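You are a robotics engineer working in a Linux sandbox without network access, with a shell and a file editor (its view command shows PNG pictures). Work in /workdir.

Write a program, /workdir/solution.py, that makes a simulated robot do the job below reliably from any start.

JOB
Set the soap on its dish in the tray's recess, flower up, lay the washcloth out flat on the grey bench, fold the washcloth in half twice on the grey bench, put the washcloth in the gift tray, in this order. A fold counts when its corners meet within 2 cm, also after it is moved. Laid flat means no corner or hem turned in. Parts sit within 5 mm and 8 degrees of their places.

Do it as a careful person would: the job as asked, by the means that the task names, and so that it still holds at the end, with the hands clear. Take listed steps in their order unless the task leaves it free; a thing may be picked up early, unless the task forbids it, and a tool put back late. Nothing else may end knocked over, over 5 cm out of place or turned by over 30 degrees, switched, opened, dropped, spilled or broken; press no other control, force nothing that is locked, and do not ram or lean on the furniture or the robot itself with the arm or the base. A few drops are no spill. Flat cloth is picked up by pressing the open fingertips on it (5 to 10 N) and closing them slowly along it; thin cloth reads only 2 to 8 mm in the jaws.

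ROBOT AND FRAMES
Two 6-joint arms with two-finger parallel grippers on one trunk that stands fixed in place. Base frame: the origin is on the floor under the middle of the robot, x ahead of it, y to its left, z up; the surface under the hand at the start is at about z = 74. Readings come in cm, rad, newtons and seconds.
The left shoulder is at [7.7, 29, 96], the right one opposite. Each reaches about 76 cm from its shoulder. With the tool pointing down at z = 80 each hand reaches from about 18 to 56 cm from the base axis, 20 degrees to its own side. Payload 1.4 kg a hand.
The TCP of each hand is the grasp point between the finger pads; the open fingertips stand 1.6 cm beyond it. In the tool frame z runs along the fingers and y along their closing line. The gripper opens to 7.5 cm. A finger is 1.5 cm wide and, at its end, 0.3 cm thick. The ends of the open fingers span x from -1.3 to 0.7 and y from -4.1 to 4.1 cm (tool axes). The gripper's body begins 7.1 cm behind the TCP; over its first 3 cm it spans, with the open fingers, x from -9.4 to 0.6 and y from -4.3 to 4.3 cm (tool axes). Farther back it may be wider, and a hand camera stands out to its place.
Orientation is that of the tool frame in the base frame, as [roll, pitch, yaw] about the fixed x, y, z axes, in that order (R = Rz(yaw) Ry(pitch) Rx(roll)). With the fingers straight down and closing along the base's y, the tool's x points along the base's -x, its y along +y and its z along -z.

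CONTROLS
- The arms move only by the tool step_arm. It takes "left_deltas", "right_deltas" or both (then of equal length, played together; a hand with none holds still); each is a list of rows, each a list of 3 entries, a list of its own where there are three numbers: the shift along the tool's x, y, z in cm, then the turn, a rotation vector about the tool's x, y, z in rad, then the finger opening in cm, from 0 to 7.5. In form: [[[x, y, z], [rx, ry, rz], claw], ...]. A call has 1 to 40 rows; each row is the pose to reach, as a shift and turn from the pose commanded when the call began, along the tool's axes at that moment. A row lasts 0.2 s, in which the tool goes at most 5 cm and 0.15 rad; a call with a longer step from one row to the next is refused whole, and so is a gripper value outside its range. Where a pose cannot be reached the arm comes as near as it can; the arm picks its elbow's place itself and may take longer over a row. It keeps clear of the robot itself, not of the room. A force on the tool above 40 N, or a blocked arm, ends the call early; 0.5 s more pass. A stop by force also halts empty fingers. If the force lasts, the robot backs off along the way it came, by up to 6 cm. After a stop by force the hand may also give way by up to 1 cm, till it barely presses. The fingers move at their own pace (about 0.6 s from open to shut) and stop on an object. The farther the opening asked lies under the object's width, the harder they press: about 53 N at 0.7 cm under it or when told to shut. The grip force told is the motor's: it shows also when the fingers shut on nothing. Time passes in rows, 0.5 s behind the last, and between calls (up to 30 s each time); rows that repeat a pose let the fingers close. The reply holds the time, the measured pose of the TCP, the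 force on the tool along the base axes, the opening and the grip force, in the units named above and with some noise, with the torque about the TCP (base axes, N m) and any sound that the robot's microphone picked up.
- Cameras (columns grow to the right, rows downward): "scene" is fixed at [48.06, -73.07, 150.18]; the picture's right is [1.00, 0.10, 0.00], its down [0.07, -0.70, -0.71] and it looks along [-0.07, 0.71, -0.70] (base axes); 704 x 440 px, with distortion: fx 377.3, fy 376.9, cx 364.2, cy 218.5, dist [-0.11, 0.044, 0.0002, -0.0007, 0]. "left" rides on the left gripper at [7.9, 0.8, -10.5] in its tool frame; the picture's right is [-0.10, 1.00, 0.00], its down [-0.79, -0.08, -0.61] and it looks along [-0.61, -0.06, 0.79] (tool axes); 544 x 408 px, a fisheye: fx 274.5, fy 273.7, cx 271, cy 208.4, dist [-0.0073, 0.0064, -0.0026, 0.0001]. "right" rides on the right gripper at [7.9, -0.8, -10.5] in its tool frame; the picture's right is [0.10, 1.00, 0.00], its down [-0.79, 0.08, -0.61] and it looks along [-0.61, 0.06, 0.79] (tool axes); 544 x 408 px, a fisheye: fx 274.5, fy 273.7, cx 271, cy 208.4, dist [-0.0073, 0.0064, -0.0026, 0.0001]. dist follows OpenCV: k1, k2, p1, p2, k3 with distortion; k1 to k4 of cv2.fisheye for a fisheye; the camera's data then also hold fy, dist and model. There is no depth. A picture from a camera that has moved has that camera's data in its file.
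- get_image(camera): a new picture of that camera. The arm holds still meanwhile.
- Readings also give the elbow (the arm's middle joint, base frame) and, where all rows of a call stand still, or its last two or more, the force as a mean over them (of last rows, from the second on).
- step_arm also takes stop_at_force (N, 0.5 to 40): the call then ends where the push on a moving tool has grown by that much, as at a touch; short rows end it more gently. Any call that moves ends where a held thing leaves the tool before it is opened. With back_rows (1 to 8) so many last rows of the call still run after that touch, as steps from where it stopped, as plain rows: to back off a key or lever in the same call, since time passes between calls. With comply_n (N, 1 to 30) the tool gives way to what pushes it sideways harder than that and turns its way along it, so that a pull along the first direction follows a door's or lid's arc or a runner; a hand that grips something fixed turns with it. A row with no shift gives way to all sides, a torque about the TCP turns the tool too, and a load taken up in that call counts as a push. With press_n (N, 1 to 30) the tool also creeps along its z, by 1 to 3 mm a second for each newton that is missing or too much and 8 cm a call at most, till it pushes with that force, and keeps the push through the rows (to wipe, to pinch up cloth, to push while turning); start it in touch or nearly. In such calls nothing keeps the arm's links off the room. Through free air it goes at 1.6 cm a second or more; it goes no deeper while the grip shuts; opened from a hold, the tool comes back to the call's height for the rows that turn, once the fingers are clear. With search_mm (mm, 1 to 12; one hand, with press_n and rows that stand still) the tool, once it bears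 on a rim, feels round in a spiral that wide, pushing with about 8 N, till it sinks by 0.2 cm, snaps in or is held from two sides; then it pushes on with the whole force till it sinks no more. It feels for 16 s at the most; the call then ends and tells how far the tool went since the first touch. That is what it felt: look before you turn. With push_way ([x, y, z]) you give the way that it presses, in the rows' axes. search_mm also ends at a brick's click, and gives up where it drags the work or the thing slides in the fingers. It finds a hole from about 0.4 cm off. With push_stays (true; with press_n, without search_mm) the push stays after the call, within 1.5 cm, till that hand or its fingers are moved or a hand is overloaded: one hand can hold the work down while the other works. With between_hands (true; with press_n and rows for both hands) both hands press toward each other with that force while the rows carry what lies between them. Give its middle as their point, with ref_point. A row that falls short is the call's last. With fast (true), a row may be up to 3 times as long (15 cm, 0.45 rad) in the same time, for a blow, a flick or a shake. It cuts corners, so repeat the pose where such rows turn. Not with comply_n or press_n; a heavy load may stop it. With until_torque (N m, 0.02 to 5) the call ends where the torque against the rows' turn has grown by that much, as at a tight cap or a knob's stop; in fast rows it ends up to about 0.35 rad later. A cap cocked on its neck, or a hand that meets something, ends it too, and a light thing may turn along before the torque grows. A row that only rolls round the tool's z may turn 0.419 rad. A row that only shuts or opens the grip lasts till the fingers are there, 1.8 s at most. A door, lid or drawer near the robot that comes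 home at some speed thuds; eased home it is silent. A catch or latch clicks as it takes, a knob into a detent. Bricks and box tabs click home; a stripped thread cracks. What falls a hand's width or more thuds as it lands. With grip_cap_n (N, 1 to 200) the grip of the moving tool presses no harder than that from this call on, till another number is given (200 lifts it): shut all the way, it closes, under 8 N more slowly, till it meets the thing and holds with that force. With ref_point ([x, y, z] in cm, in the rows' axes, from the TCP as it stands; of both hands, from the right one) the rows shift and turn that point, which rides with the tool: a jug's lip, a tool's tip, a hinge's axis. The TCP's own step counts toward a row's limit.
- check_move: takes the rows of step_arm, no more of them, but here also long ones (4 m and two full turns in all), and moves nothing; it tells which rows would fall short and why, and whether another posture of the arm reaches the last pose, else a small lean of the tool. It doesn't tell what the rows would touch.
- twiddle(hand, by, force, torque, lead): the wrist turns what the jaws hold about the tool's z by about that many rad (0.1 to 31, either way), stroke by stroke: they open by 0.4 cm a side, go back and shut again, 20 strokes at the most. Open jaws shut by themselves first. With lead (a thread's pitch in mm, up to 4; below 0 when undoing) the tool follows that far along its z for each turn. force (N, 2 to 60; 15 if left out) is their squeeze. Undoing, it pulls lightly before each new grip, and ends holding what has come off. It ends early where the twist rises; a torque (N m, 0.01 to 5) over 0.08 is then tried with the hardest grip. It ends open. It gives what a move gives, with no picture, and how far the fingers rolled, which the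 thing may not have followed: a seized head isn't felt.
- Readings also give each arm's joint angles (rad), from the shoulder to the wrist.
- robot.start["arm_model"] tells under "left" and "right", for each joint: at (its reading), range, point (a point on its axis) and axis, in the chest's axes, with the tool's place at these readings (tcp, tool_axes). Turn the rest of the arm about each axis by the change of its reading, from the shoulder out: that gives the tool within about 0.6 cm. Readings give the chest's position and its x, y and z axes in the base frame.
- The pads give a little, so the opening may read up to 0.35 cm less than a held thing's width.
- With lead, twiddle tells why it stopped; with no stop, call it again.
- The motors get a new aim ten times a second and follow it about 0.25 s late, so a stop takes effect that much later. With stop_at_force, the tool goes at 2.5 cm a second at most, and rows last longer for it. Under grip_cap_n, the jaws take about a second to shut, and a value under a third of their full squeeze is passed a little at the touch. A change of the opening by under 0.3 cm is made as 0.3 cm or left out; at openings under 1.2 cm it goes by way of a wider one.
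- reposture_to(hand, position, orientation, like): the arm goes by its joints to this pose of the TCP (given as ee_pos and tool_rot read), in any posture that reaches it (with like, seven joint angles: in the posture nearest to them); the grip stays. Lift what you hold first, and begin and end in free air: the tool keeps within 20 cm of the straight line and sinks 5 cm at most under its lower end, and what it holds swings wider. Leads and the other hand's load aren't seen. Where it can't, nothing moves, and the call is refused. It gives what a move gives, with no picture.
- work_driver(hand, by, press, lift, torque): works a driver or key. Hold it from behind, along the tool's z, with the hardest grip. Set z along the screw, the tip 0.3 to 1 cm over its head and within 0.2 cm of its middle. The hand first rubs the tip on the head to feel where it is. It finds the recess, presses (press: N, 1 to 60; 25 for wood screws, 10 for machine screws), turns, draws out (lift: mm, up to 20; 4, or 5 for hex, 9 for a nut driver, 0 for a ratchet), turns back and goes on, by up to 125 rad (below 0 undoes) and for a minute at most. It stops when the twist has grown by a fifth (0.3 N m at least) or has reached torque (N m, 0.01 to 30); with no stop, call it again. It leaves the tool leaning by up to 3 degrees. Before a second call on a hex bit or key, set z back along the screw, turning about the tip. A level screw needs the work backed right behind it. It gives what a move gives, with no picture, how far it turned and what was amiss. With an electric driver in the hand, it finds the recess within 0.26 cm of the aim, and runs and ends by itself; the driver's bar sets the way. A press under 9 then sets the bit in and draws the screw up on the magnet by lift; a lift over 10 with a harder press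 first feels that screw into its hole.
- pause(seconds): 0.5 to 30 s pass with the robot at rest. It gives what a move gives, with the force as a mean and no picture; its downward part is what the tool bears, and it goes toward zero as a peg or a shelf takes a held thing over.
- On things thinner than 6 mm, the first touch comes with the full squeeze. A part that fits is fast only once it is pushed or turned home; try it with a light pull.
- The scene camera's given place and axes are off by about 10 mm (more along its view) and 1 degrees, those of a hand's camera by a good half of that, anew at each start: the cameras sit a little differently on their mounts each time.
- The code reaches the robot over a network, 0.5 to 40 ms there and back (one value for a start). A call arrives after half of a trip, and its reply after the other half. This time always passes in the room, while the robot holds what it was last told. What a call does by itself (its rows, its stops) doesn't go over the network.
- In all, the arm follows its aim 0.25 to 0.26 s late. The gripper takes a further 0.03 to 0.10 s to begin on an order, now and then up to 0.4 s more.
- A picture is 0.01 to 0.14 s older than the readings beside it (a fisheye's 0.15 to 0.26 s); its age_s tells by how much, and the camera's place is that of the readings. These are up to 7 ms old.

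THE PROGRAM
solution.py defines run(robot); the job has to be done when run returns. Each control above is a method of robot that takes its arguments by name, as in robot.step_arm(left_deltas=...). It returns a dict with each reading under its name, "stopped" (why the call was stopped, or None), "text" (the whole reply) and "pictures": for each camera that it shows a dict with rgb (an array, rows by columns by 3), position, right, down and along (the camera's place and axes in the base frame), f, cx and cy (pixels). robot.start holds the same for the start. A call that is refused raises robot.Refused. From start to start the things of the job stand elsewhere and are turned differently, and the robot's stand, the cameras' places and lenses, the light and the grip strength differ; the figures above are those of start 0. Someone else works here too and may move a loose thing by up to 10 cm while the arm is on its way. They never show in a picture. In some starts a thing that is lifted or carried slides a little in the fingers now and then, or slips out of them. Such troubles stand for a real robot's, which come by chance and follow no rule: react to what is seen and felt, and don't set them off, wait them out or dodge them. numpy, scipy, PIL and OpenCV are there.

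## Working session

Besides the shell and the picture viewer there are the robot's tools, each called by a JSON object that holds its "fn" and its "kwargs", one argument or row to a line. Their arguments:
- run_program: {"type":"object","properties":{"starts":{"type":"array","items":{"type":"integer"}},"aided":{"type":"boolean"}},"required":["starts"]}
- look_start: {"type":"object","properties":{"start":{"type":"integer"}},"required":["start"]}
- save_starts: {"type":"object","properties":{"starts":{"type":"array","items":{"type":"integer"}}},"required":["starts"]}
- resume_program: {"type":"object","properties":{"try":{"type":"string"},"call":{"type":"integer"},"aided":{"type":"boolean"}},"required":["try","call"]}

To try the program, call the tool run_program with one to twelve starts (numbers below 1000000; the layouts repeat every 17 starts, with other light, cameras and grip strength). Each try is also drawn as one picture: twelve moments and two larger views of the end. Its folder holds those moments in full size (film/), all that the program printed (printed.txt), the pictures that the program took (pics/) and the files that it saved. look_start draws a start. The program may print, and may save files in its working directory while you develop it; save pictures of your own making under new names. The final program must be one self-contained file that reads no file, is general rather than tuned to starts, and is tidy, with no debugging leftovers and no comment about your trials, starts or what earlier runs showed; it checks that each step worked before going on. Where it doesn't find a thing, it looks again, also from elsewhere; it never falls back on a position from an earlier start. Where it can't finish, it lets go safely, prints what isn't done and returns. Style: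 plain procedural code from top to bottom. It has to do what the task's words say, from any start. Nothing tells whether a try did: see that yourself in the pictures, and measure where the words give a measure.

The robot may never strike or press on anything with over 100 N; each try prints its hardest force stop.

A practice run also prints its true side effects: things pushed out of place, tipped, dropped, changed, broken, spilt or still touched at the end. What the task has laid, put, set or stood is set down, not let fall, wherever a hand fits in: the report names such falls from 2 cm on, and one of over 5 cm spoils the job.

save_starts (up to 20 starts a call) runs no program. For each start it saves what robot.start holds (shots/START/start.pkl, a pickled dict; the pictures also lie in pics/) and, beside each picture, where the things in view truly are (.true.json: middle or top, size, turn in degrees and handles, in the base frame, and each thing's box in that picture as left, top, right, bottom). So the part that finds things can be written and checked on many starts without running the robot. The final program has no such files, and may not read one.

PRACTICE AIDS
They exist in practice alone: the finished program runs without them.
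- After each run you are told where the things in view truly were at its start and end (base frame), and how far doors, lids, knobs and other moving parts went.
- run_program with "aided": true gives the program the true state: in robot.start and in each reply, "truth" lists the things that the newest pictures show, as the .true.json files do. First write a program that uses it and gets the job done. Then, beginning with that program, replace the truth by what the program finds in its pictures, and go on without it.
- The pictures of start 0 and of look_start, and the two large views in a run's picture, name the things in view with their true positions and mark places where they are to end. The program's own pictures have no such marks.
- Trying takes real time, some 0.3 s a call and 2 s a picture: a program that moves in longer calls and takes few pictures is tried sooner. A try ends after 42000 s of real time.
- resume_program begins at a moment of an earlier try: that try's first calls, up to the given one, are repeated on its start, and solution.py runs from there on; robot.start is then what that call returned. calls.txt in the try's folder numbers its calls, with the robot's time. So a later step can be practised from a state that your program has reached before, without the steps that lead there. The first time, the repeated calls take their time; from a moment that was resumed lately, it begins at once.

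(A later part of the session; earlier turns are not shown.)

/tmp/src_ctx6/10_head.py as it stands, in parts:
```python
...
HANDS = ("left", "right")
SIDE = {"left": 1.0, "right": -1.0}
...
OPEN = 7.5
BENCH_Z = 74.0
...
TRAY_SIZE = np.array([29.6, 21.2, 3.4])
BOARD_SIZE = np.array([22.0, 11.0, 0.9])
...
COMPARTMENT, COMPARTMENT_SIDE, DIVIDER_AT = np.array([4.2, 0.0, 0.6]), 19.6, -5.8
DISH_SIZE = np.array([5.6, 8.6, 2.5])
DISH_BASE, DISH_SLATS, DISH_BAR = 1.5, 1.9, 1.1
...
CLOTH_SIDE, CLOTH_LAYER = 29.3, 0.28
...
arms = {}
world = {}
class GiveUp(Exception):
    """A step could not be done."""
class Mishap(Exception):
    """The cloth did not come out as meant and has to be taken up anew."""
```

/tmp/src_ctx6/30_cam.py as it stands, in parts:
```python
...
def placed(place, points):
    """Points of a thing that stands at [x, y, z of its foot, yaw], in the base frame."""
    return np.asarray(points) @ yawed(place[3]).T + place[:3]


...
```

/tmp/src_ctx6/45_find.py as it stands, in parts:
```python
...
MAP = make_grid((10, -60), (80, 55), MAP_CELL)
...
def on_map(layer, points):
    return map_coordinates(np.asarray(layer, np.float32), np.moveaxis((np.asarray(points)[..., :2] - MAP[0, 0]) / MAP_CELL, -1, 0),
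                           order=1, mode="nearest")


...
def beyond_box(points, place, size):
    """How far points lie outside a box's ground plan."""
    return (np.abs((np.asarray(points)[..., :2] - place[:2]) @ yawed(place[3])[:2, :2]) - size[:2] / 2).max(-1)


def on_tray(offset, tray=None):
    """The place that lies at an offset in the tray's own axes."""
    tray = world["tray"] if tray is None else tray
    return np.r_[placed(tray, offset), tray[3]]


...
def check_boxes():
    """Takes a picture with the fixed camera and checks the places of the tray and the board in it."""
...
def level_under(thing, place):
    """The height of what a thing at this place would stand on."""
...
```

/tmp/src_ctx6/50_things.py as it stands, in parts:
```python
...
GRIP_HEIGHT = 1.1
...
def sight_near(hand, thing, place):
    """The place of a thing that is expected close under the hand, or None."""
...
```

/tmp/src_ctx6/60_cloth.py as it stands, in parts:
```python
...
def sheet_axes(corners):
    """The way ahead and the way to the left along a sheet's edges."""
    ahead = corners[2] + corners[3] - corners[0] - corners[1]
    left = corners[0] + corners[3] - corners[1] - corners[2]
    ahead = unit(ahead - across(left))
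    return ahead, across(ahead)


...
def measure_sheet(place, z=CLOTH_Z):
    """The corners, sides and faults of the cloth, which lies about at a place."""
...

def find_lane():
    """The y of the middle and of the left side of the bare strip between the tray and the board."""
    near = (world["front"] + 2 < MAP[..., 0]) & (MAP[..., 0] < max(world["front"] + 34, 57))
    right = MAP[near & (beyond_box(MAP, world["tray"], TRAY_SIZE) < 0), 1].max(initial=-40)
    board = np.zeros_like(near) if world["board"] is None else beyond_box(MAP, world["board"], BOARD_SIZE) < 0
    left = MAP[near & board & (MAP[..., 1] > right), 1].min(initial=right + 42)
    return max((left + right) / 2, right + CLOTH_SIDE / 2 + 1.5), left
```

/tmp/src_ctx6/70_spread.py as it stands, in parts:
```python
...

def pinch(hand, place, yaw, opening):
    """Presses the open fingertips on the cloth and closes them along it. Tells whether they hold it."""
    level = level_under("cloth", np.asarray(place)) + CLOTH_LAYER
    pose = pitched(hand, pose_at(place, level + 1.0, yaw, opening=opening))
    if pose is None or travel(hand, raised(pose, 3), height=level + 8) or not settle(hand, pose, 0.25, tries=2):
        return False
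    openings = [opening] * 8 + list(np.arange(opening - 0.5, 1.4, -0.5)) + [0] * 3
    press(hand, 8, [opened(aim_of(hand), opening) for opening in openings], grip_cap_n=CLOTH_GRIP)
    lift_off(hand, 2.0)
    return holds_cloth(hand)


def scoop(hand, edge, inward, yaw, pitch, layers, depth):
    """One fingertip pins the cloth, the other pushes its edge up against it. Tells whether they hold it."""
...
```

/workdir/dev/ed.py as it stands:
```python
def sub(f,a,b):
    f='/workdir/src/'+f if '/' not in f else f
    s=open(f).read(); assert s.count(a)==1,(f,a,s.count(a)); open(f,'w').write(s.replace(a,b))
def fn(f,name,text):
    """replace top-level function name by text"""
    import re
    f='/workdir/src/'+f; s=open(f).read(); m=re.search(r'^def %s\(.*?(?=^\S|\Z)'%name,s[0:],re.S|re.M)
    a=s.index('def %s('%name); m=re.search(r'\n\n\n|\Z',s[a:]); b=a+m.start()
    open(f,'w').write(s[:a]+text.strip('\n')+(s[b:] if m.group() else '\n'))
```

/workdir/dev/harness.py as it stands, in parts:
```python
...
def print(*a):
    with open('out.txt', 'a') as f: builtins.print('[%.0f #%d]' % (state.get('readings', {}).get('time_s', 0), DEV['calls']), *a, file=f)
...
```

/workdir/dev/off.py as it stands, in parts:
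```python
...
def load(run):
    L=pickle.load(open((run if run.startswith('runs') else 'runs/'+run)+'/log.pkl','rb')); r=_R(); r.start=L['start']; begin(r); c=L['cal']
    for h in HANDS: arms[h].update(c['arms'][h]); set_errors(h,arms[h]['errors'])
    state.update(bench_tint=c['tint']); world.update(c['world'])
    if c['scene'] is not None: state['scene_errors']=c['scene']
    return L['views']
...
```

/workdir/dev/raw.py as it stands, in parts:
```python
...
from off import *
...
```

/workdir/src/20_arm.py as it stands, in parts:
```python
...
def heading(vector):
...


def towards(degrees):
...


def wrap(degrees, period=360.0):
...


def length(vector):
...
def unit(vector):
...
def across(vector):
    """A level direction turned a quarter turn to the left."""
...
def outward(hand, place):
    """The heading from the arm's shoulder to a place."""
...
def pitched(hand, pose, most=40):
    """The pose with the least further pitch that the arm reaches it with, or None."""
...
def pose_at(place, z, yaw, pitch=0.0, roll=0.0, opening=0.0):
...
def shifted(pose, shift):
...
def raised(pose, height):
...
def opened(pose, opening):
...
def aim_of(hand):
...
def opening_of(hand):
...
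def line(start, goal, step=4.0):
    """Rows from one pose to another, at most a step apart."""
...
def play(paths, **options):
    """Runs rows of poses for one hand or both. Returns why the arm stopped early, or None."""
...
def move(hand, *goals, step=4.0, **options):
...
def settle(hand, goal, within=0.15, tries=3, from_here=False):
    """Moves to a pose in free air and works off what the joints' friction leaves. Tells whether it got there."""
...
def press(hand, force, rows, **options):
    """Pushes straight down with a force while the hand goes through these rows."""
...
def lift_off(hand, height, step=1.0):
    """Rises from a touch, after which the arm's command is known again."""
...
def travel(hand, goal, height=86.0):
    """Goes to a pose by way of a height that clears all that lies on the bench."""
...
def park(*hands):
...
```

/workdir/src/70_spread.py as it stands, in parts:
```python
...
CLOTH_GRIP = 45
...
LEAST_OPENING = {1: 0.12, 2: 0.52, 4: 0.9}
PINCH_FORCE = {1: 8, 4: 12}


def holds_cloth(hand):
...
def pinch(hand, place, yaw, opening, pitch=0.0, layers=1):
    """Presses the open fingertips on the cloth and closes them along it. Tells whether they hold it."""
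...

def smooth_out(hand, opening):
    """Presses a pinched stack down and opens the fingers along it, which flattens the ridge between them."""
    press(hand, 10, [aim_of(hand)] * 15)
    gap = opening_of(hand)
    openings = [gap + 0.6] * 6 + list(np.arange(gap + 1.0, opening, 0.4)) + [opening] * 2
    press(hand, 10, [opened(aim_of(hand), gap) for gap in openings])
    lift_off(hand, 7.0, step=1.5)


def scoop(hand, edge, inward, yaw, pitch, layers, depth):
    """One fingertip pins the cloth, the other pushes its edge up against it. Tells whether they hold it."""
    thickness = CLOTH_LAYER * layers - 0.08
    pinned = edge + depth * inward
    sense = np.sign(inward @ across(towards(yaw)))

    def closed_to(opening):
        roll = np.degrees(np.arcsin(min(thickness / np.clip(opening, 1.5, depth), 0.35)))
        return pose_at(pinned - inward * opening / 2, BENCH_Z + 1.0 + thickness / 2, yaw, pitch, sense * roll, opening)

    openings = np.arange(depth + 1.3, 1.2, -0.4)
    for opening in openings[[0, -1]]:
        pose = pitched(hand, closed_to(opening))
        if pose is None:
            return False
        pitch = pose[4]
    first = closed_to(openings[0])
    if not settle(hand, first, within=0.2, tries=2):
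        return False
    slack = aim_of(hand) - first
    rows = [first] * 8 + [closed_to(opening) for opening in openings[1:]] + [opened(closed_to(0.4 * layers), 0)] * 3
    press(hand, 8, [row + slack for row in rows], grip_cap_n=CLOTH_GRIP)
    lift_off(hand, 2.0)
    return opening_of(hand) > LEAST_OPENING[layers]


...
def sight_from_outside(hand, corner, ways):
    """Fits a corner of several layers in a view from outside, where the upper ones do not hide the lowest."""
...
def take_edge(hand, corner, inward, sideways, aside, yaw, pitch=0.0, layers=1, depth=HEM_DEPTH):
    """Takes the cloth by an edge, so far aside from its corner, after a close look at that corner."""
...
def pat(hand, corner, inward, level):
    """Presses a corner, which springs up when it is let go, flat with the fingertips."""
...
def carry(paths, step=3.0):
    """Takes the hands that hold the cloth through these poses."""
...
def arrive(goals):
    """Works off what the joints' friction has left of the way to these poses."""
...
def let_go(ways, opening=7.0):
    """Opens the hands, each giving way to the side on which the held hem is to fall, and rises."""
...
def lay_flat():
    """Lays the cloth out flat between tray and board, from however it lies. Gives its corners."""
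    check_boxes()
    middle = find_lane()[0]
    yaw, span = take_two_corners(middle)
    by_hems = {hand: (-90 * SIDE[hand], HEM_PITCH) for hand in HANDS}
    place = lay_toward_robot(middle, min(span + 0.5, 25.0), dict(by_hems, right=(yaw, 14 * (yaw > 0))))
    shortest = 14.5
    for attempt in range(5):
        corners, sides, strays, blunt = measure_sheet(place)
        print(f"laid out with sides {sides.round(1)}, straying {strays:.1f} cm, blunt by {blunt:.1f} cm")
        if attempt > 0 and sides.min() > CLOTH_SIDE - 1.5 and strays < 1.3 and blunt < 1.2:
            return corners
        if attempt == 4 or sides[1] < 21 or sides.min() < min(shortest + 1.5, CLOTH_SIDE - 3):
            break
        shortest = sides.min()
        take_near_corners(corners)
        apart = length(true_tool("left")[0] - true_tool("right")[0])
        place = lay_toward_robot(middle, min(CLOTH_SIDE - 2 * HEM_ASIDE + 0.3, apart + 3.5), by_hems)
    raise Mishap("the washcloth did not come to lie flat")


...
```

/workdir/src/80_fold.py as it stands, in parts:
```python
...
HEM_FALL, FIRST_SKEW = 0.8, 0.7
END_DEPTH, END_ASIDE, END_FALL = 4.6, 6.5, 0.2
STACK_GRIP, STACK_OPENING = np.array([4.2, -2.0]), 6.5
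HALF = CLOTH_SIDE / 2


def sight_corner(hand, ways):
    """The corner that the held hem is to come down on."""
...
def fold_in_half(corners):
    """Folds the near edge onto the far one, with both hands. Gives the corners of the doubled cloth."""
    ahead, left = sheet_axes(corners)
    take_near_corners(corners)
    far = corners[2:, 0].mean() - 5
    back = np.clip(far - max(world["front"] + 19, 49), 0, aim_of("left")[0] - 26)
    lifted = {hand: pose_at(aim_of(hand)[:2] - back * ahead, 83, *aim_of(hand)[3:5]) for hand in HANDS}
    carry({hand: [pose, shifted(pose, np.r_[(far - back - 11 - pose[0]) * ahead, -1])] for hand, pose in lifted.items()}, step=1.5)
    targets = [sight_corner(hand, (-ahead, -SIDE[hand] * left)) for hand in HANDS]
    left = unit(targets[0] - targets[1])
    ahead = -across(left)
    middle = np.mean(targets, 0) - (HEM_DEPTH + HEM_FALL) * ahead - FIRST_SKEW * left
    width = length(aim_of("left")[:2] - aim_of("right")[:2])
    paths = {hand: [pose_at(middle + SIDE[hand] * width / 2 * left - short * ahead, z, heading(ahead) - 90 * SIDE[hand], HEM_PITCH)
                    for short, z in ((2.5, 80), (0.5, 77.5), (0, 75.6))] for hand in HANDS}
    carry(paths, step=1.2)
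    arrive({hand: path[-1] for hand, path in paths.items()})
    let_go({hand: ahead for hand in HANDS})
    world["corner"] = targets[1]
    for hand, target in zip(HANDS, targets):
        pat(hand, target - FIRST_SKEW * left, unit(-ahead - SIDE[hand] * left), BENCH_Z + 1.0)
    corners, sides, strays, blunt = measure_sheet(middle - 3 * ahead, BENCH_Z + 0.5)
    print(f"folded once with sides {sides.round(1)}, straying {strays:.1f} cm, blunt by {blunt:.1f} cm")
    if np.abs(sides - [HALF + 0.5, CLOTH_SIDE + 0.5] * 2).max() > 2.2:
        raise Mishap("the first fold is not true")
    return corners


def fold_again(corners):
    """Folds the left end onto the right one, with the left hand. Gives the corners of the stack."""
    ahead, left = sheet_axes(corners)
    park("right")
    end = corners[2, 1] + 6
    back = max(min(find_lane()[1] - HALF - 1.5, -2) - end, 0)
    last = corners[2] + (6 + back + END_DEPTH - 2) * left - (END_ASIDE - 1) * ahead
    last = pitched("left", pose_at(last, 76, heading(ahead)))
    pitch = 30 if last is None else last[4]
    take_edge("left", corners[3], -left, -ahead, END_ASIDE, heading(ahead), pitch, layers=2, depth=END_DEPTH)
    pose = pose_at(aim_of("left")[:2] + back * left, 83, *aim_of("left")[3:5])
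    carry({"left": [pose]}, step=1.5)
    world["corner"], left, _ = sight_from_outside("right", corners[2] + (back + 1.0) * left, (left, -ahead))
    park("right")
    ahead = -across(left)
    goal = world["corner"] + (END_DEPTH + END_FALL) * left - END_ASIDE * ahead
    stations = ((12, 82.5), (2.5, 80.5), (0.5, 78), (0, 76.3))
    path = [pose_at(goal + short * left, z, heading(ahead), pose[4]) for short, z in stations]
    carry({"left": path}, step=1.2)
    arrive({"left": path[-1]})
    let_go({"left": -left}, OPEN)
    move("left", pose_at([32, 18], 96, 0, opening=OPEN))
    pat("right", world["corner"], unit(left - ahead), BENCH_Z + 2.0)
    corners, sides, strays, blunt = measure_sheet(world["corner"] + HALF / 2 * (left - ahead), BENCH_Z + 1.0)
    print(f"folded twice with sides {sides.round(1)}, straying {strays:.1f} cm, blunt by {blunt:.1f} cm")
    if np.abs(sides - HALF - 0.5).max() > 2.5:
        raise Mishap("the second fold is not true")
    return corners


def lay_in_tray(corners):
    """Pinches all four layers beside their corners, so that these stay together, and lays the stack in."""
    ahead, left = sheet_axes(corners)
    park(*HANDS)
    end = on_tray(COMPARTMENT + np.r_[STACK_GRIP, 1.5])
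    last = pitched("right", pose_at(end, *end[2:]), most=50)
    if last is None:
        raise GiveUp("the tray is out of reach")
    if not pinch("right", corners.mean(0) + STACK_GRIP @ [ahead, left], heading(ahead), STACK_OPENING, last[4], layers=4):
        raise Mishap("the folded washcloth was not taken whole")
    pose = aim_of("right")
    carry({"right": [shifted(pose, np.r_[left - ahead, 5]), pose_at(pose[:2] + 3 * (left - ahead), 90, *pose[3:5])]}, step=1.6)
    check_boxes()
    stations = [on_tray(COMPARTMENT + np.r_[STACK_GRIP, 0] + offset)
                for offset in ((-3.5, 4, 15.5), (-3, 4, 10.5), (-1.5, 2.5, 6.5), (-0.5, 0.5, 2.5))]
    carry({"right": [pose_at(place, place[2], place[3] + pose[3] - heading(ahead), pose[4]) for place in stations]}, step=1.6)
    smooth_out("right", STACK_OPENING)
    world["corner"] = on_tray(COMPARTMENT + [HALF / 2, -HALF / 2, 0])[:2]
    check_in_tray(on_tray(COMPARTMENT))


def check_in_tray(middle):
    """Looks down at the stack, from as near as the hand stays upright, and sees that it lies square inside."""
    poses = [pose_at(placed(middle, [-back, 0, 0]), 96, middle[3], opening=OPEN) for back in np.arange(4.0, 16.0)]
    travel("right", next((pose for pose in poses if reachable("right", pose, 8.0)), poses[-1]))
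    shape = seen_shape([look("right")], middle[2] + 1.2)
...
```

```bash
cd /workdir; python3 - <<'E'
import pickle,numpy as np
L=pickle.load(open('runs/022_start14/log.pkl','rb'))
for i,v in enumerate(L['views'][:34]):
    d=v['truth'].get('soap dish'); print(i,v['call'],v['camera'],v['who'],d and (d['centre'],d['yaw'],d['tilt']))
for c,t,r in L['log'][:62]:
    if 'draw' in t: print(c,t,[np.round(r[h+'_ee_pos'],1).tolist() for h in('left','right')],r['left_contact_force'],r['right_contact_force'])
E
python3 dev/raw.py 022_start14 'find_thing|draw|^$' 6 310 0 | tail -3; cat src/45_find.py
```

```text
0 2 scene  ([63.9, 6.8, 75.2], -166.0, 0)
1 3 scene find_thing ([63.9, 6.8, 75.2], -166.0, 0)
2 4 scene  ([63.9, 6.8, 75.2], -166.0, 0)
3 11 scene find_thing ([64.0, 6.4, 75.2], -165.0, 0)
4 12 scene  ([64.0, 6.4, 75.2], -165.0, 0)
5 19 scene find_thing ([64.9, 6.0, 75.2], -164.0, 0)
6 20 scene  ([64.9, 6.0, 75.2], -164.0, 0)
7 27 scene find_thing ([61.0, 5.3, 76.8], -177.0, 90)
8 30 left find_thing ([61.0, 5.3, 76.8], -177.0, 90)
9 32 scene  ([61.0, 5.3, 76.8], -177.0, 90)
10 39 scene find_thing ([59.4, 5.8, 76.8], 178.0, 90)
11 42 left find_thing ([59.4, 5.8, 76.8], 178.0, 90)
12 44 scene  ([59.4, 5.8, 76.8], 178.0, 90)
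13 53 scene find_thing ([48.8, 9.0, 76.8], 156.0, 90)
14 56 left find_thing ([48.8, 9.0, 76.8], 156.0, 90)
15 58 scene  ([48.8, 9.0, 76.8], 156.0, 90)
16 62 right pick_up ([48.8, 9.0, 76.8], 156.0, 90)
17 65 scene find_thing ([48.8, 9.0, 76.8], 156.0, 90)
18 68 left find_thing ([48.8, 9.0, 76.8], 156.0, 90)
19 70 scene  ([48.8, 9.0, 76.8], 156.0, 90)
20 74 right pick_up ([48.8, 9.0, 76.8], 156.0, 90)
21 77 scene find_thing ([48.8, 9.0, 76.8], 156.0, 90)
22 80 left find_thing ([48.8, 9.0, 76.8], 156.0, 90)
23 82 scene  ([48.8, 9.0, 76.8], 156.0, 90)
24 86 right pick_up ([48.8, 9.0, 76.8], 156.0, 90)
25 89 scene find_thing ([48.8, 9.0, 76.8], 156.0, 90)
26 90 scene  ([48.8, 9.0, 76.8], 156.0, 90)
27 94 left pick_up ([48.8, 9.0, 76.8], 156.0, 90)
28 97 scene find_thing ([48.8, 9.0, 76.8], 156.0, 90)
29 100 left find_thing ([48.8, 9.0, 76.8], 156.0, 90)
30 102 scene  ([48.8, 9.0, 76.8], 156.0, 90)
31 106 right pick_up ([48.8, 9.0, 76.8], 156.0, 90)
32 109 scene find_thing ([48.8, 9.0, 76.8], 156.0, 90)
33 112 left find_thing ([48.8, 9.0, 76.8], 156.0, 90)
5 draw_nearer [[64.3, 6.8, 81.4], [20.7, -41.5, 93.4]] [-6.6, 1.4, 1.2] [1.2, -1.6, 0.6]
6 draw_nearer [[64.2, 6.7, 78.4], [20.7, -41.5, 93.4]] [-2.3, 2.4, 2.4] [2.4, -1.8, 0.1]
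7 draw_nearer [[64.2, 6.7, 78.0], [20.7, -41.5, 93.4]] [-4.3, 1.5, 1.3] [1.3, -1.0, 1.5]
8 draw_nearer [[57.3, 6.6, 75.0], [20.7, -41.5, 93.4]] [7.5, -1.8, 0.0] [1.5, -1.0, 0.8]
9 draw_nearer [[55.9, 7.0, 78.5], [20.7, -41.5, 93.4]] [5.2, -1.8, -3.8] [0.4, -0.7, 0.3]
13 draw_nearer [[64.3, 6.4, 81.5], [20.7, -41.5, 93.4]] [-1.3, -0.8, 2.6] [0.0, -1.3, -0.6]
14 draw_nearer [[64.4, 6.4, 78.4], [20.7, -41.5, 93.4]] [2.9, -0.6, 1.3] [0.5, -0.5, -0.3]
15 draw_nearer [[64.3, 6.3, 78.0], [20.7, -41.5, 93.4]] [3.5, -1.6, 0.2] [0.6, -1.0, 0.4]
16 draw_nearer [[57.8, 6.1, 74.8], [20.7, -41.5, 93.4]] [6.3, -1.0, 2.2] [0.2, -0.8, 0.0]
17 draw_nearer [[56.0, 6.7, 77.7], [20.7, -41.5, 93.4]] [0.7, -0.2, -2.5] [0.5, 0.8, 0.1]
21 draw_nearer [[65.1, 5.9, 81.3], [20.7, -41.5, 93.4]] [-8.5, 4.2, 0.8] [0.2, 0.0, -0.2]
22 draw_nearer [[65.2, 5.8, 78.3], [20.7, -41.5, 93.4]] [-1.7, 0.1, 1.8] [0.4, 0.4, 0.2]
23 draw_nearer [[65.2, 5.9, 78.0], [20.7, -41.5, 93.4]] [-3.7, 0.8, 0.9] [0.5, 0.1, 0.4]
24 draw_nearer [[58.4, 5.7, 74.7], [20.7, -41.5, 93.4]] [7.9, -2.1, 1.2] [0.8, -0.5, 0.5]
25 draw_nearer [[56.8, 6.4, 77.8], [20.7, -41.5, 93.4]] [-1.2, 1.4, -3.0] [-0.1, -0.6, 0.0]
33 draw_nearer [[63.6, 4.6, 81.6], [20.7, -41.5, 93.4]] [0.1, -0.3, 0.8] [-0.5, -0.5, -0.1]
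34 draw_nearer [[64.2, 4.4, 79.1], [20.7, -41.5, 93.4]] [-8.0, 3.3, 5.0] [-0.3, -0.2, -0.2]
35 draw_nearer [[64.6, 4.2, 78.7], [20.7, -41.5, 93.4]] [8.2, -2.3, 4.4] [0.7, 0.1, -0.1]
36 draw_nearer [[64.4, 4.3, 78.6], [20.7, -41.5, 93.4]] [1.4, -0.4, 6.2] [0.5, 0.1, 1.2]
37 draw_nearer [[64.2, 4.3, 78.5], [20.7, -41.5, 93.4]] [7.9, -1.6, 5.3] [0.1, -0.8, 0.2]
45 draw_nearer [[61.7, 4.7, 81.5], [20.7, -41.5, 93.4]] [3.6, -2.2, 1.6] [0.3, -1.2, -0.5]
46 draw_nearer [[62.3, 4.4, 79.1], [20.7, -41.5, 93.4]] [0.5, -0.2, 4.1] [0.1, 0.3, 0.2]
47 draw_nearer [[62.6, 4.2, 78.7], [20.7, -41.5, 93.4]] [6.1, -2.2, 2.3] [0.2, -0.7, -0.1]
48 draw_nearer [[60.6, 5.0, 77.0], [20.7, -41.5, 93.4]] [7.5, -2.5, -2.3] [-0.1, 0.2, -0.7]
49 draw_nearer [[61.1, 4.7, 78.1], [20.7, -41.5, 93.4]] [-8.3, 3.7, -0.2] [-0.6, -0.1, 0.5]
50 draw_nearer [[55.2, 4.8, 74.8], [20.7, -41.5, 93.4]] [4.6, 0.6, 9.4] [-0.2, -0.2, -0.3]
51 draw_nearer [[52.8, 5.8, 77.3], [20.7, -41.5, 93.4]] [-0.9, 0.5, -2.8] [-0.5, 0.1, -0.5]
20

# ---------------------------------------------------------------- seeing the bench, the dish and the soap

MAP_CELL = 0.2
MAP = make_grid((10, -60), (80, 55), MAP_CELL)


def mapped(view, layer, z):
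    """A picture's layer on the map of the bench; NaN where the robot hides it or the picture ends."""
    return top_view(view, np.where(view["dark"] > 0, np.nan, view[layer]), MAP, z)


def on_map(layer, points):
    return map_coordinates(np.asarray(layer, np.float32), np.moveaxis((np.asarray(points)[..., :2] - MAP[0, 0]) / MAP_CELL, -1, 0),
                           order=1, mode="nearest")


def distance_to(mask):
    return cv2.distanceTransform((~mask).astype(np.uint8), cv2.DIST_L2, 5) * MAP_CELL


def beyond_box(points, place, size):
    """How far points lie outside a box's ground plan."""
    return (np.abs((np.asarray(points)[..., :2] - place[:2]) @ yawed(place[3])[:2, :2]) - size[:2] / 2).max(-1)


def on_tray(offset, tray=None):
    """The place that lies at an offset in the tray's own axes."""
    tray = world["tray"] if tray is None else tray
    return np.r_[placed(tray, offset), tray[3]]


def find_front_edge(view):
    bare = np.nan_to_num(top_view(view, view["bench"], MAP, BENCH_Z)).mean(1)
    rise = gaussian_filter1d(bare, 3, order=1)
    return MAP[np.argmax(rise * (MAP[:, 0, 0] < world["tray"][0] - 12)), 0, 0]


def follow_box(view, name, size):
    """Follows the tray or the board in a picture if it has been moved."""
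    place, share = refine_box([view], world[name], size, (4, 3))
    if share < 0.45:
        found, score = find_box([view], size, avoid=world["tray"] if name == "board" else None)
        if score > 0.4:
            place, share = max((place, share), refine_box([view], found, size), key=lambda fit: fit[1])
    change = length(place[:2] - world[name][:2]) + abs(wrap(place[3] - world[name][3], 180)) / 4
    if share > 0.3 and change > 0.6:
        world[name] = np.r_[place[:3], world[name][3] + wrap(place[3] - world[name][3], 180)]


def check_boxes():
    """Takes a picture with the fixed camera and checks the places of the tray and the board in it."""
    view = look("scene")
    follow_box(view, "tray", TRAY_SIZE)
    if world["board"] is not None:
        follow_box(view, "board", BOARD_SIZE)
    return view


def level_under(thing, place):
    """The height of what a thing at this place would stand on."""
    if beyond_box(place, world["tray"], TRAY_SIZE) < 0:
        if length(place[:2] - on_tray(RECESS)[:2]) < 2.0:
            return BENCH_Z + RECESS[2] + DISH_SLATS * (thing == "soap")
        in_compartment = (place[:2] - world["tray"][:2]) @ towards(world["tray"][3]) > DIVIDER_AT
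        return BENCH_Z + (COMPARTMENT[2] if in_compartment else TRAY_SIZE[2])
    on_board = world["board"] is not None and beyond_box(place, world["board"], BOARD_SIZE) < 0
    return BENCH_Z + BOARD_SIZE[2] * on_board


def beyond_thing(thing, points, heights):
    """How far points, in a thing's own axes, lie outside its sections at these heights."""
    if thing == "soap":
        return length(points) - SOAP_RADIUS
    outside = (np.abs(points) - DISH_SIZE[:2] / 2).max(-1)
    between_bars = DISH_SIZE[1] / 2 - DISH_BAR - np.abs(points[..., 1])
    return np.where(heights[:, None] > DISH_SLATS - 0.1, np.maximum(outside, between_bars), outside)


def fit_thing(view, thing, place, free_height=False):
    """Fits the dish's or the soap's silhouette to a picture. Gives its place and how well the two overlap."""
    top = SOAP_HEIGHT if thing == "soap" else DISH_SIZE[2]
    rim = BENCH_Z + TRAY_SIZE[2] - place[2]
    sunk = rim if 0 < rim < 0.7 and beyond_box(place, world["tray"], TRAY_SIZE) < 0 else 0.0
    heights = np.r_[np.linspace(sunk, 1.75, 5), 2.1, top]
    place = np.array(place, float)
    for blur in (0.8, 0.3, 0.0):
        middle = place[:3] + UP * top / 2
        scale = length(middle - view["eye"]) / view["f"]
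        steps = np.linspace(-1, 1, 61) * (7.5 if thing == "dish" else 5.0) / scale
        pixels = project(view, middle) + np.dstack(np.meshgrid(steps, steps)).reshape(-1, 2)
        known = in_picture(view, pixels, 1) & (sample(view["dark"], pixels) == 0)
        if thing == "dish":
            known &= sample(view["soap"], pixels) < 0.3
        if known.sum() < 300 or (middle - view["eye"]) @ view["frame"][:, 2] < 3:
            return place, 0.0
        seen = sample(view[thing], pixels)
        if thing == "soap":
            seen = np.maximum(seen, sample(view["glare"], pixels))
            seen = cv2.morphologyEx(seen.reshape(61, 61), cv2.MORPH_CLOSE, np.ones((5, 5))).ravel()
        seen, lines = seen[known], sight_lines(view, pixels[known])
        slants = lines[:, :2] / np.minimum(lines[:, 2:], -0.05)

        def drawn(trial):
            points = view["eye"][:2] + slants * (trial[2] + heights - view["eye"][2])[:, None, None]
            outside = beyond_thing(thing, (points - trial[:2]) @ yawed(trial[3])[:2, :2], heights).min(0)
            return 0.5 - 0.5 * np.tanh(outside / (blur + 1.2 * scale))

        free = np.array([1, 1, free_height and blur < 0.5, 10 * (thing == "dish")])
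        fit = least_squares(lambda change: np.r_[drawn(place + change * free) - seen, 0.1 * change], np.zeros(4),
                            diff_step=1e-3, ftol=1e-4, max_nfev=25)
        place += fit.x * free
    return place, np.minimum(drawn(place), seen).sum() / max(np.maximum(drawn(place), seen).sum(), 100.0)


def spot_thing(view, thing):
    """The place of the dish or the soap in a picture, or None."""
    mask = (mapped(view, thing, BENCH_Z + 2.0) > 0.5) & (MAP[..., 0] > world["front"] - 1)
    mask = cv2.morphologyEx(mask.astype(np.uint8), cv2.MORPH_CLOSE, np.ones((5, 5), np.uint8))
    count, labels, stats, _ = cv2.connectedComponentsWithStats(mask)
    areas = stats[:, cv2.CC_STAT_AREA] * MAP_CELL ** 2
    fits = []
    for label in [i for i in np.argsort(-areas) if i > 0 and 8 < areas[i] < 160][:4]:
        pixel = project(view, np.r_[MAP[labels == label].mean(0), BENCH_Z + 2.0])
        place = on_level(view, pixel, BENCH_Z + 4.5)
        if beyond_box(place, world["tray"], TRAY_SIZE) > 0:
            place = on_level(view, pixel, BENCH_Z + 1.2)
        for yaw in (0, 60, 120) if thing == "dish" else (0,):
            found, _ = fit_thing(view, thing, np.r_[place[:2], level_under(thing, place), yaw])
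            fits.append(fit_thing(view, thing, np.r_[found[:2], level_under(thing, found), found[3]]))
    fits = [fit for fit in fits if fit[1] > 0.7 and fit[0][0] > world["front"]]
    return max(fits, key=lambda fit: fit[1])[0] if fits else None


def lookouts(hand):
    """Poses from which a hand's camera overlooks its side of the bench."""
    return [np.r_[x, y * SIDE[hand], 104, yaw * SIDE[hand], pitch, 0, OPEN]
            for x, y, yaw, pitch in ((30, 22, 0, 0), (44, 14, -10, 15), (52, 26, 0, 25))]


def find_thing(thing):
    """Looks for the dish or the soap with the fixed camera and then with the hands'. Gives its place or None."""
    park(*HANDS)
    place = spot_thing(check_boxes(), thing)
    for hand in HANDS:
        for pose in lookouts(hand):
            if place is None:
                move(hand, pose)
                place = spot_thing(look(hand), thing)
        park(hand)
    return place


def shows_flower(view, soap):
    """Whether the soap's upper face has a pattern of light and dark."""
    patch = make_grid((-1.7, -1.7), (1.7, 1.7), 0.1)
    face = top_view(view, view["gray"], soap[:2] + patch, soap[2] + SOAP_HEIGHT)[length(patch) < 1.7]
    return np.nanpercentile(face, 10) < 0.8 * np.nanpercentile(face, 90)
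```

View /workdir/viz/a.png

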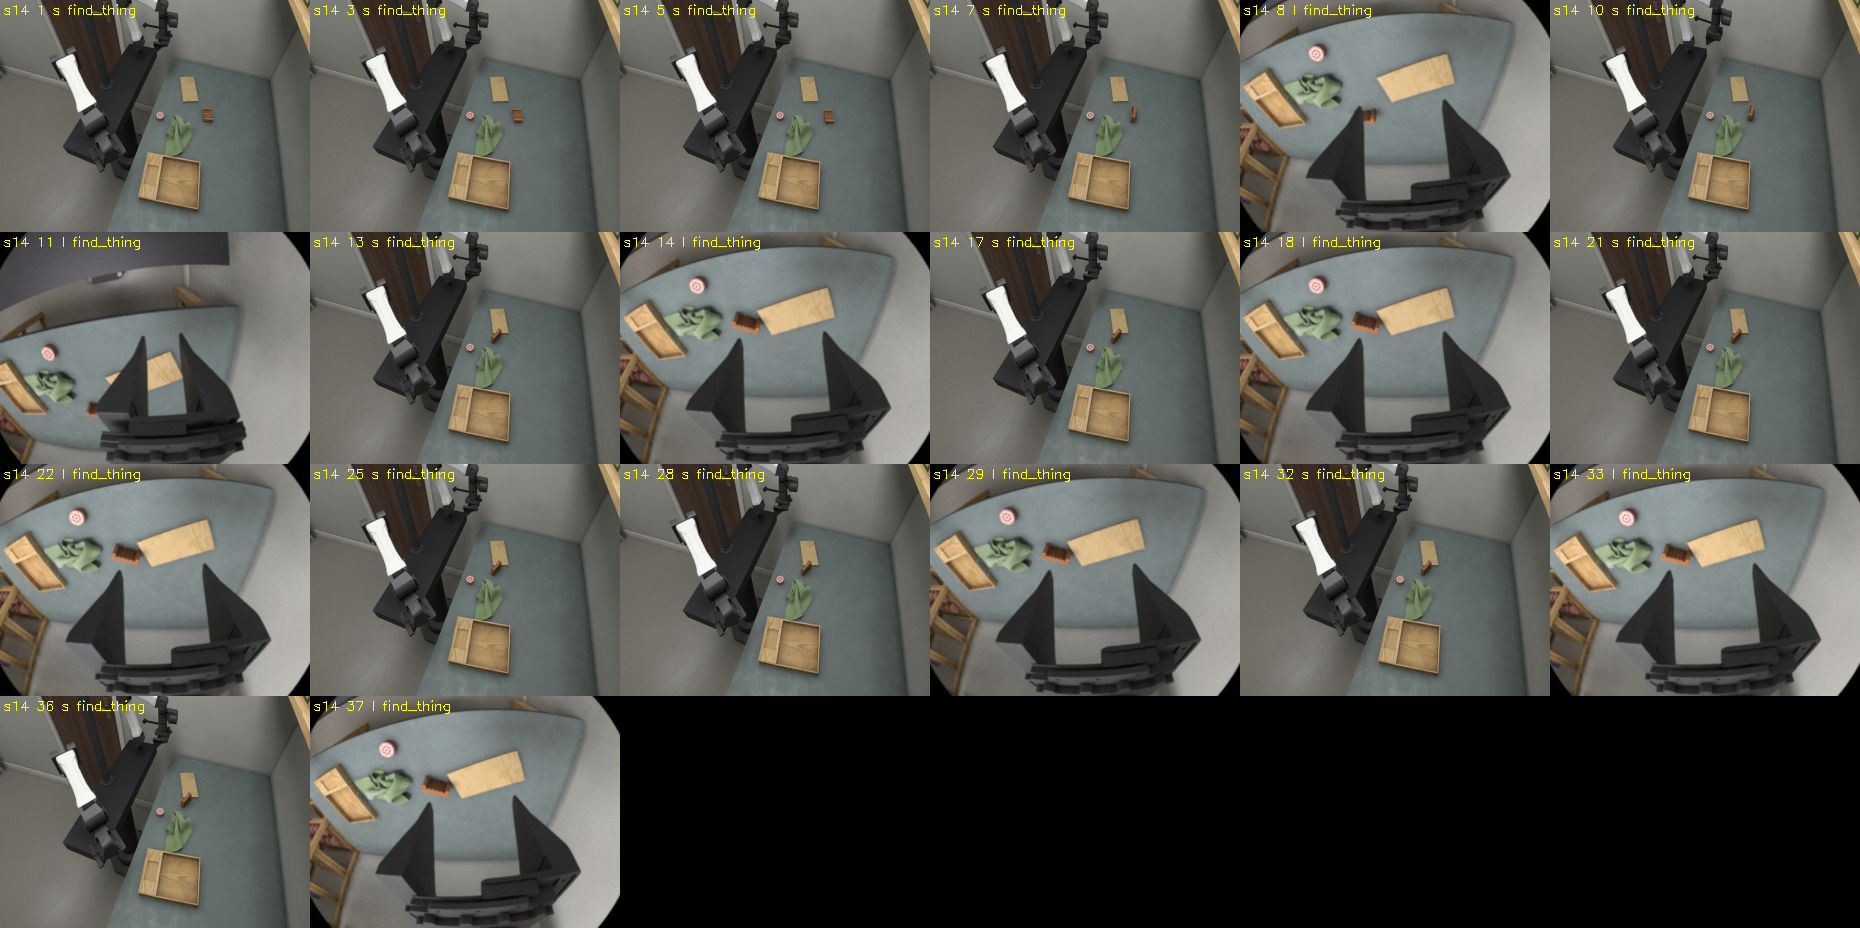

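```bash
cd /workdir; cp -r src /tmp/src_ctx7; cat dev/ed.py; python3 - <<'E'
import sys; sys.path.insert(0,'dev')
from ed import *
F='src/80_fold.py'
sub(F,'''END_DEPTH, END_ASIDE, END_FALL = 4.6, 6.5, 0.2
STACK_GRIP, STACK_OPENING = np.array([4.2, -2.0]), 6.5
''','''END_DEPTH, END_ASIDE, END_FALL = 4.6, 6.5, 0.0
CREASE_DEPTH, CREASE_AHEAD = 5.5, 0.5
''')
sub(F,"* ahead - FIRST_SKEW * left\n","* ahead + FIRST_SKEW * left\n")
sub(F,"pat(hand, target - FIRST_SKEW * left,","pat(hand, target + FIRST_SKEW * left,")
fn(F,'fold_again','''def fold_again(corners):
    """Folds the right end onto the left one, with the right hand. Gives the corners of the stack."""
    ahead, left = sheet_axes(corners)
    park("left")
    back = max(corners[3, 1] - max(find_lane()[1] + HALF + 7.5, 8), 0)
    last = corners[3] - (back + END_DEPTH - 2) * left - (END_ASIDE - 1) * ahead
    last = pitched("right", pose_at(last, 76, heading(ahead)))
    pitch = 30 if last is None else last[4]
    take_edge("right", corners[2], left, -ahead, END_ASIDE, heading(ahead), pitch, layers=2, depth=END_DEPTH)
    pose = pose_at(aim_of("right")[:2] - back * left, 83, *aim_of("right")[3:5])
    carry({"right": [pose]}, step=1.5)
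    world["corner"], right, _ = sight_from_outside("left", corners[3] - (back + 1.0) * left, (-left, -ahead))
    park("left")
    ahead = across(right)
    goal = world["corner"] + (END_DEPTH + END_FALL) * right - END_ASIDE * ahead
    stations = ((12, 82.5), (2.5, 80.5), (0.5, 78), (0, 76.3))
    path = [pose_at(goal + short * right, z, heading(ahead), pose[4]) for short, z in stations]
    carry({"right": path}, step=1.2)
    arrive({"right": path[-1]})
    let_go({"right": -right}, OPEN)
    move("right", pose_at([32, -18], 96, 0, opening=OPEN))
    pat("left", world["corner"], unit(right - ahead), BENCH_Z + 2.0)
    corners, sides, strays, blunt = measure_sheet(world["corner"] + HALF / 2 * (right - ahead), BENCH_Z + 1.0)
    print(f"folded twice with sides {sides.round(1)}, straying {strays:.1f} cm, blunt by {blunt:.1f} cm")
    if np.abs(sides - HALF - 0.5).max() > 2.5:
        raise Mishap("the second fold is not true")
    return corners
''')
fn(F,'lay_in_tray','''def lay_in_tray(corners):
    """Takes the stack by its crease and draws it over the tray's rim, so that its corners trail taut."""
    ahead, left = sheet_axes(corners)
    park(*HANDS)
    check_boxes()
    grip = np.array([CREASE_AHEAD, CREASE_DEPTH - HALF / 2 - 0.4])
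    held = corners.mean(0) + grip @ [ahead, left]
    stations = [on_tray(COMPARTMENT + np.r_[grip + [0, short], z]) for short, z in TRAY_WAY]
    poses = [pose_at(held, BENCH_Z + 1.5, heading(ahead))] + [pose_at(place, *place[2:]) for place in stations]
    poses = [pitched("right", pose) for pose in poses]
    if any(pose is None for pose in poses):
        raise GiveUp("the tray is out of reach")
    pitch = max(pose[4] for pose in poses)
    travel("right", pose_at(held - 2 * left, BENCH_Z + 7.5, heading(ahead), pitch, opening=OPEN))
    if not scoop("right", held - CREASE_DEPTH * left, left, heading(ahead), pitch, 4, CREASE_DEPTH):
        raise Mishap("the folded washcloth was not taken whole")
    pitch = aim_of("right")[4]
    lifted = pose_at(held - 1.5 * left, stations[0][2], heading(ahead), pitch)
    carry({"right": [lifted] + [pose_at(place, *place[2:], pitch) for place in stations]}, step=1.3)
    tray_left = across(towards(stations[-1][3]))
    press("right", 5, [aim_of("right")] * 8)
    let_go({"right": -tray_left}, 5.5)
    world["corner"] = on_tray(COMPARTMENT + [HALF / 2, HALF / 2, 0])[:2]
    check_in_tray(on_tray(COMPARTMENT))
''')
sub(F,"HALF = CLOTH_SIDE / 2\n","""HALF = CLOTH_SIDE / 2
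# The held crease's way into the tray: how far short of its place, and how high over the floor.
TRAY_WAY = ((14.5, 7.2), (9.0, 6.2), (3.0, 4.6), (0.5, 3.4), (-0.6, 2.0))
""")
F='src/60_cloth.py'
fn(F,'find_lane','''def find_lane():
    """The y of the middle and of the right side of the bare strip between the tray and the board."""
    near = (world["front"] + 2 < MAP[..., 0]) & (MAP[..., 0] < max(world["front"] + 34, 57))
    right = MAP[near & (beyond_box(MAP, world["tray"], TRAY_SIZE) < 0), 1].max(initial=-40)
    board = np.zeros_like(near) if world["board"] is None else beyond_box(MAP, world["board"], BOARD_SIZE) < 0
    left = MAP[near & board & (MAP[..., 1] > right), 1].min(initial=right + 42)
    return max((left + right) / 2 + 0.5, right + CLOTH_SIDE / 2 + 2.5), right
''')
F='src/70_spread.py'
sub(F,"sides.min() > CLOTH_SIDE - 1.5 and","sides.min() > CLOTH_SIDE - 0.7 - 0.25 * (attempt - 1) and")
s=open(F).read(); a=s.index('def smooth_out'); b=s.index('def scoop'); s=s[:a]+s[b:]
s=s.replace("PINCH_FORCE = {1: 8, 4: 12}\n","")
open(F,'w').write(s)
fn(F,'pinch','''def pinch(hand, place, yaw, opening):
    """Presses the open fingertips on the cloth and closes them along it. Tells whether they hold it."""
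    level = level_under("cloth", np.asarray(place)) + CLOTH_LAYER
    poses = (pitched(hand, pose_at(place, level + 1.0, yaw + turn, opening=opening), most=46)
             for turn in (0, 15, -15, 30, -30, 45, -45))
    pose = next((pose for pose in poses if pose is not None), None)
    if pose is None or travel(hand, raised(pose, 3), height=level + 8) or not settle(hand, pose, 0.25, tries=2):
        return False
    openings = [opening] * 8 + list(np.arange(opening - 0.4, 1.4, -0.4)) + [0] * 4
    press(hand, 8, [opened(aim_of(hand), gap) for gap in openings], grip_cap_n=CLOTH_GRIP)
    lift_off(hand, 2.0)
    return holds_cloth(hand)
''')
F='src/50_things.py'
fn(F,'draw_nearer','''def drawing_way(hand, place):
    """The way toward the bench's middle along which a thing has the most room."""
    middle = np.array([max(world["front"] + 9, 36), 8 * SIDE[hand]])
    ways = [towards(heading(middle - place[:2]) + turn) for turn in sorted(range(-75, 76, 15), key=abs)]
    room = world["room"] if world["board"] is None else np.minimum(
        world["room"], np.abs(beyond_box(MAP, world["board"], BOARD_SIZE)))
    room = np.minimum(room, MAP[..., 0] - world["front"])

    def merit(way):
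        past_tray = beyond_box(place[:2] + np.outer([3, 6, 9], way), world["tray"], TRAY_SIZE).min()
        return min(on_map(room, [place[:2] + 9 * way])[0], 6.0) + 3 * min(past_tray, 3.0) + way @ ways[0]

    return max(ways, key=merit)


def far_grips(hand, thing, place):
    """Leaning grips that do for drawing a thing along: across it, or on one of the dish's end bars."""
    out = outward(hand, place)
    yaw = out + wrap(place[3] + 90 - out, 180) * (thing == "dish")
    poses = [pose_at(place, place[2] + GRIP_HEIGHT + 0.4, yaw, opening=OPEN)]
    for end in (1, -1) if thing == "dish" else ():
        bar = placed(place, [0, end * (DISH_SIZE[1] - DISH_BAR) / 2, DISH_SLATS + 0.9])
        poses.append(pose_at(bar, bar[2], out + wrap(place[3] - out, 180), opening=3.6))
    return sorted((pose for pose in (pitched(hand, pose, most=46) for pose in poses) if pose is not None),
                  key=lambda pose: pose[4])


def draw_nearer(thing, place):
    """Draws a thing that no upright grip reaches along the bench, toward its middle."""
    hand = min(HANDS, key=lambda hand: length(place[:2] - arms[hand]["base"][:2]))
    poses = far_grips(hand, thing, place)
    if not poses:
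        raise GiveUp(f"the {thing} is out of reach")
    if travel(hand, raised(poses[0], 3.5)):
        return
    place = sight_near(hand, thing, place)
    poses = [] if place is None else far_grips(hand, thing, place)
    if not poses:
        return
    pose = min(poses, key=lambda pose: length(pose[:4] - aim_of(hand)[:4]))
    if settle(hand, raised(pose, 1.5), within=0.2) and settle(hand, pose, within=0.2, tries=1):
        start = opened(aim_of(hand), 0)
        rows = [aim_of(hand)] * 9 + [start] * 8 + line(start, shifted(start, 9 * drawing_way(hand, place)), step=0.6)
        press(hand, 3, rows, grip_cap_n=25)
        play({hand: [opened(aim_of(hand), opening_of(hand) + 1.2)] * 3})
    lift_off(hand, 5.0, step=1.5)
''')
E
grep -n 'laid out' runs/022_start*/out.txt | cut -c1-150 | head -50; grep -n 'find_lane' src/*
```

```text
def sub(f,a,b):
    f='/workdir/src/'+f if '/' not in f else f
    s=open(f).read(); assert s.count(a)==1,(f,a,s.count(a)); open(f,'w').write(s.replace(a,b))
def fn(f,name,text):
    """replace top-level function name by text"""
    import re
    f='/workdir/src/'+f; s=open(f).read(); m=re.search(r'^def %s\(.*?(?=^\S|\Z)'%name,s[0:],re.S|re.M)
    a=s.index('def %s('%name); m=re.search(r'\n\n\n|\Z',s[a:]); b=a+m.start()
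    open(f,'w').write(s[:a]+text.strip('\n')+(s[b:] if m.group() else '\n'))
runs/022_start0/out.txt:30:[312 #198] laid out with sides [29.6 29.7 29.3 29.8], straying 0.6 cm, blunt by 0.6 cm
runs/022_start0/out.txt:35:[367 #230] laid out with sides [29.5 30.8 29.5 30.1], straying 0.5 cm, blunt by 0.6 cm
runs/022_start0/out.txt:60:[771 #442] laid out with sides [29.6 30.2 29.4 30. ], straying 0.6 cm, blunt by 0.6 cm
runs/022_start1/out.txt:20:[299 #193] laid out with sides [30.  28.1 28.2 29.9], straying 0.7 cm, blunt by 0.5 cm
runs/022_start1/out.txt:24:[347 #219] laid out with sides [30.1 29.7 29.4 30. ], straying 0.4 cm, blunt by 0.6 cm
runs/022_start1/out.txt:48:[734 #418] laid out with sides [29.9 24.6 24.3 30.1], straying 1.4 cm, blunt by 0.4 cm
runs/022_start12/out.txt:31:[534 #307] laid out with sides [29.6 29.2 29.8 30.3], straying 0.6 cm, blunt by 0.5 cm
runs/022_start12/out.txt:35:[580 #333] laid out with sides [29.8 30.5 29.5 30.3], straying 0.5 cm, blunt by 0.6 cm
runs/022_start13/out.txt:20:[295 #197] laid out with sides [29.6 29.1 29.3 30.3], straying 0.7 cm, blunt by 0.5 cm
runs/022_start13/out.txt:24:[343 #223] laid out with sides [29.8 29.8 29.4 30.2], straying 0.6 cm, blunt by 0.4 cm
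runs/022_start13/out.txt:46:[656 #396] laid out with sides [29.7 28.4 26.2 30. ], straying 3.0 cm, blunt by 0.6 cm
runs/022_start13/out.txt:50:[703 #422] laid out with sides [30.  29.3 29.1 30.1], straying 0.4 cm, blunt by 0.6 cm
runs/022_start15/out.txt:20:[210 #134] laid out with sides [29.3 28.7 29.2 30.2], straying 0.7 cm, blunt by 0.4 cm
runs/022_start15/out.txt:24:[259 #160] laid out with sides [29.5 29.6 29.6 30. ], straying 0.6 cm, blunt by 0.4 cm
runs/022_start15/out.txt:49:[704 #392] laid out with sides [29.8 29.3 29.  30.1], straying 0.7 cm, blunt by 0.5 cm
runs/022_start15/out.txt:53:[753 #419] laid out with sides [29.3 29.7 29.6 29.9], straying 0.5 cm, blunt by 0.4 cm
runs/022_start16/out.txt:23:[231 #152] laid out with sides [29.9 28.9 28.7 29.9], straying 0.7 cm, blunt by 0.5 cm
runs/022_start16/out.txt:27:[278 #178] laid out with sides [29.8 29.2 29.2 30.1], straying 0.7 cm, blunt by 0.5 cm
runs/022_start16/out.txt:52:[708 #409] laid out with sides [29.3 29.7 28.3 29.5], straying 0.6 cm, blunt by 0.8 cm
runs/022_start4/out.txt:23:[248 #157] laid out with sides [29.7 27.8 28.3 29.9], straying 0.9 cm, blunt by 0.5 cm
runs/022_start4/out.txt:27:[296 #183] laid out with sides [29.8 29.1 29.1 29.8], straying 0.5 cm, blunt by 0.4 cm
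runs/022_start4/out.txt:53:[754 #425] laid out with sides [29.3 28.9 29.2 30. ], straying 0.6 cm, blunt by 0.6 cm
runs/022_start5/out.txt:23:[234 #153] laid out with sides [27.5 27.5 27.5 30.1], straying 1.0 cm, blunt by 0.5 cm
runs/022_start5/out.txt:27:[282 #179] laid out with sides [29.8 28.3 28.1 30. ], straying 0.8 cm, blunt by 0.5 cm
runs/022_start5/out.txt:55:[760 #432] laid out with sides [30.  28.9 29.4 28.3], straying 1.0 cm, blunt by 0.4 cm
runs/022_start6/out.txt:17:[194 #117] laid out with sides [29.8 28.1 28.2 30. ], straying 0.8 cm, blunt by 0.4 cm
runs/022_start6/out.txt:21:[242 #143] laid out with sides [29.6 29.4 29.1 30.2], straying 0.4 cm, blunt by 0.5 cm
runs/022_start6/out.txt:44:[624 #349] laid out with sides [29.7 27.8 28.  29.8], straying 0.7 cm, blunt by 0.5 cm
runs/022_start6/out.txt:48:[671 #375] laid out with sides [29.9 29.1 28.8 30.1], straying 0.6 cm, blunt by 0.5 cm
runs/022_start7/out.txt:26:[257 #167] laid out with sides [29.2 29.  29.  30.3], straying 0.7 cm, blunt by 0.6 cm
runs/022_start7/out.txt:30:[304 #192] laid out with sides [29.7 29.6 29.8 30.2], straying 0.6 cm, blunt by 0.5 cm
runs/022_start7/out.txt:53:[680 #387] laid out with sides [29.9 29.2 29.5 30.1], straying 0.7 cm, blunt by 0.5 cm
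runs/022_start7/out.txt:57:[728 #413] laid out with sides [29.8 29.8 29.3 30.1], straying 0.5 cm, blunt by 0.5 cm
runs/022_start8/out.txt:43:[350 #209] laid out with sides [28.9 29.3 31.8 18.2], straying 0.8 cm, blunt by 0.2 cm
runs/022_start8/out.txt:48:[405 #241] laid out with sides [29.4 29.5 30.1 30.2], straying 0.4 cm, blunt by 0.3 cm
src/60_cloth.py:134:def find_lane():
src/70_spread.py:321:    middle = find_lane()[0]
src/70_spread.py:344:    carry({"right": [pose_at([max(world["front"] + 12, 40), find_lane()[0] - 4], z, yaw) for z in (98, 117)]})
src/80_fold.py:55:    back = max(min(find_lane()[1] - HALF - 1.5, -2) - end, 0)
src/80_fold.py:125:        middle = find_lane()[0]Traceback (most recent call last):
  File "<stdin>", line 11, in <module>
  File "/workdir/dev/ed.py", line 7, in fn
    f='/workdir/src/'+f; s=open(f).read(); m=re.search(r'^def %s\(.*?(?=^\S|\Z)'%name,s[0:],re.S|re.M)
                           ~~~~^^^
FileNotFoundError: [Errno 2] No such file or directory: '/workdir/src/src/80_fold.py'
```

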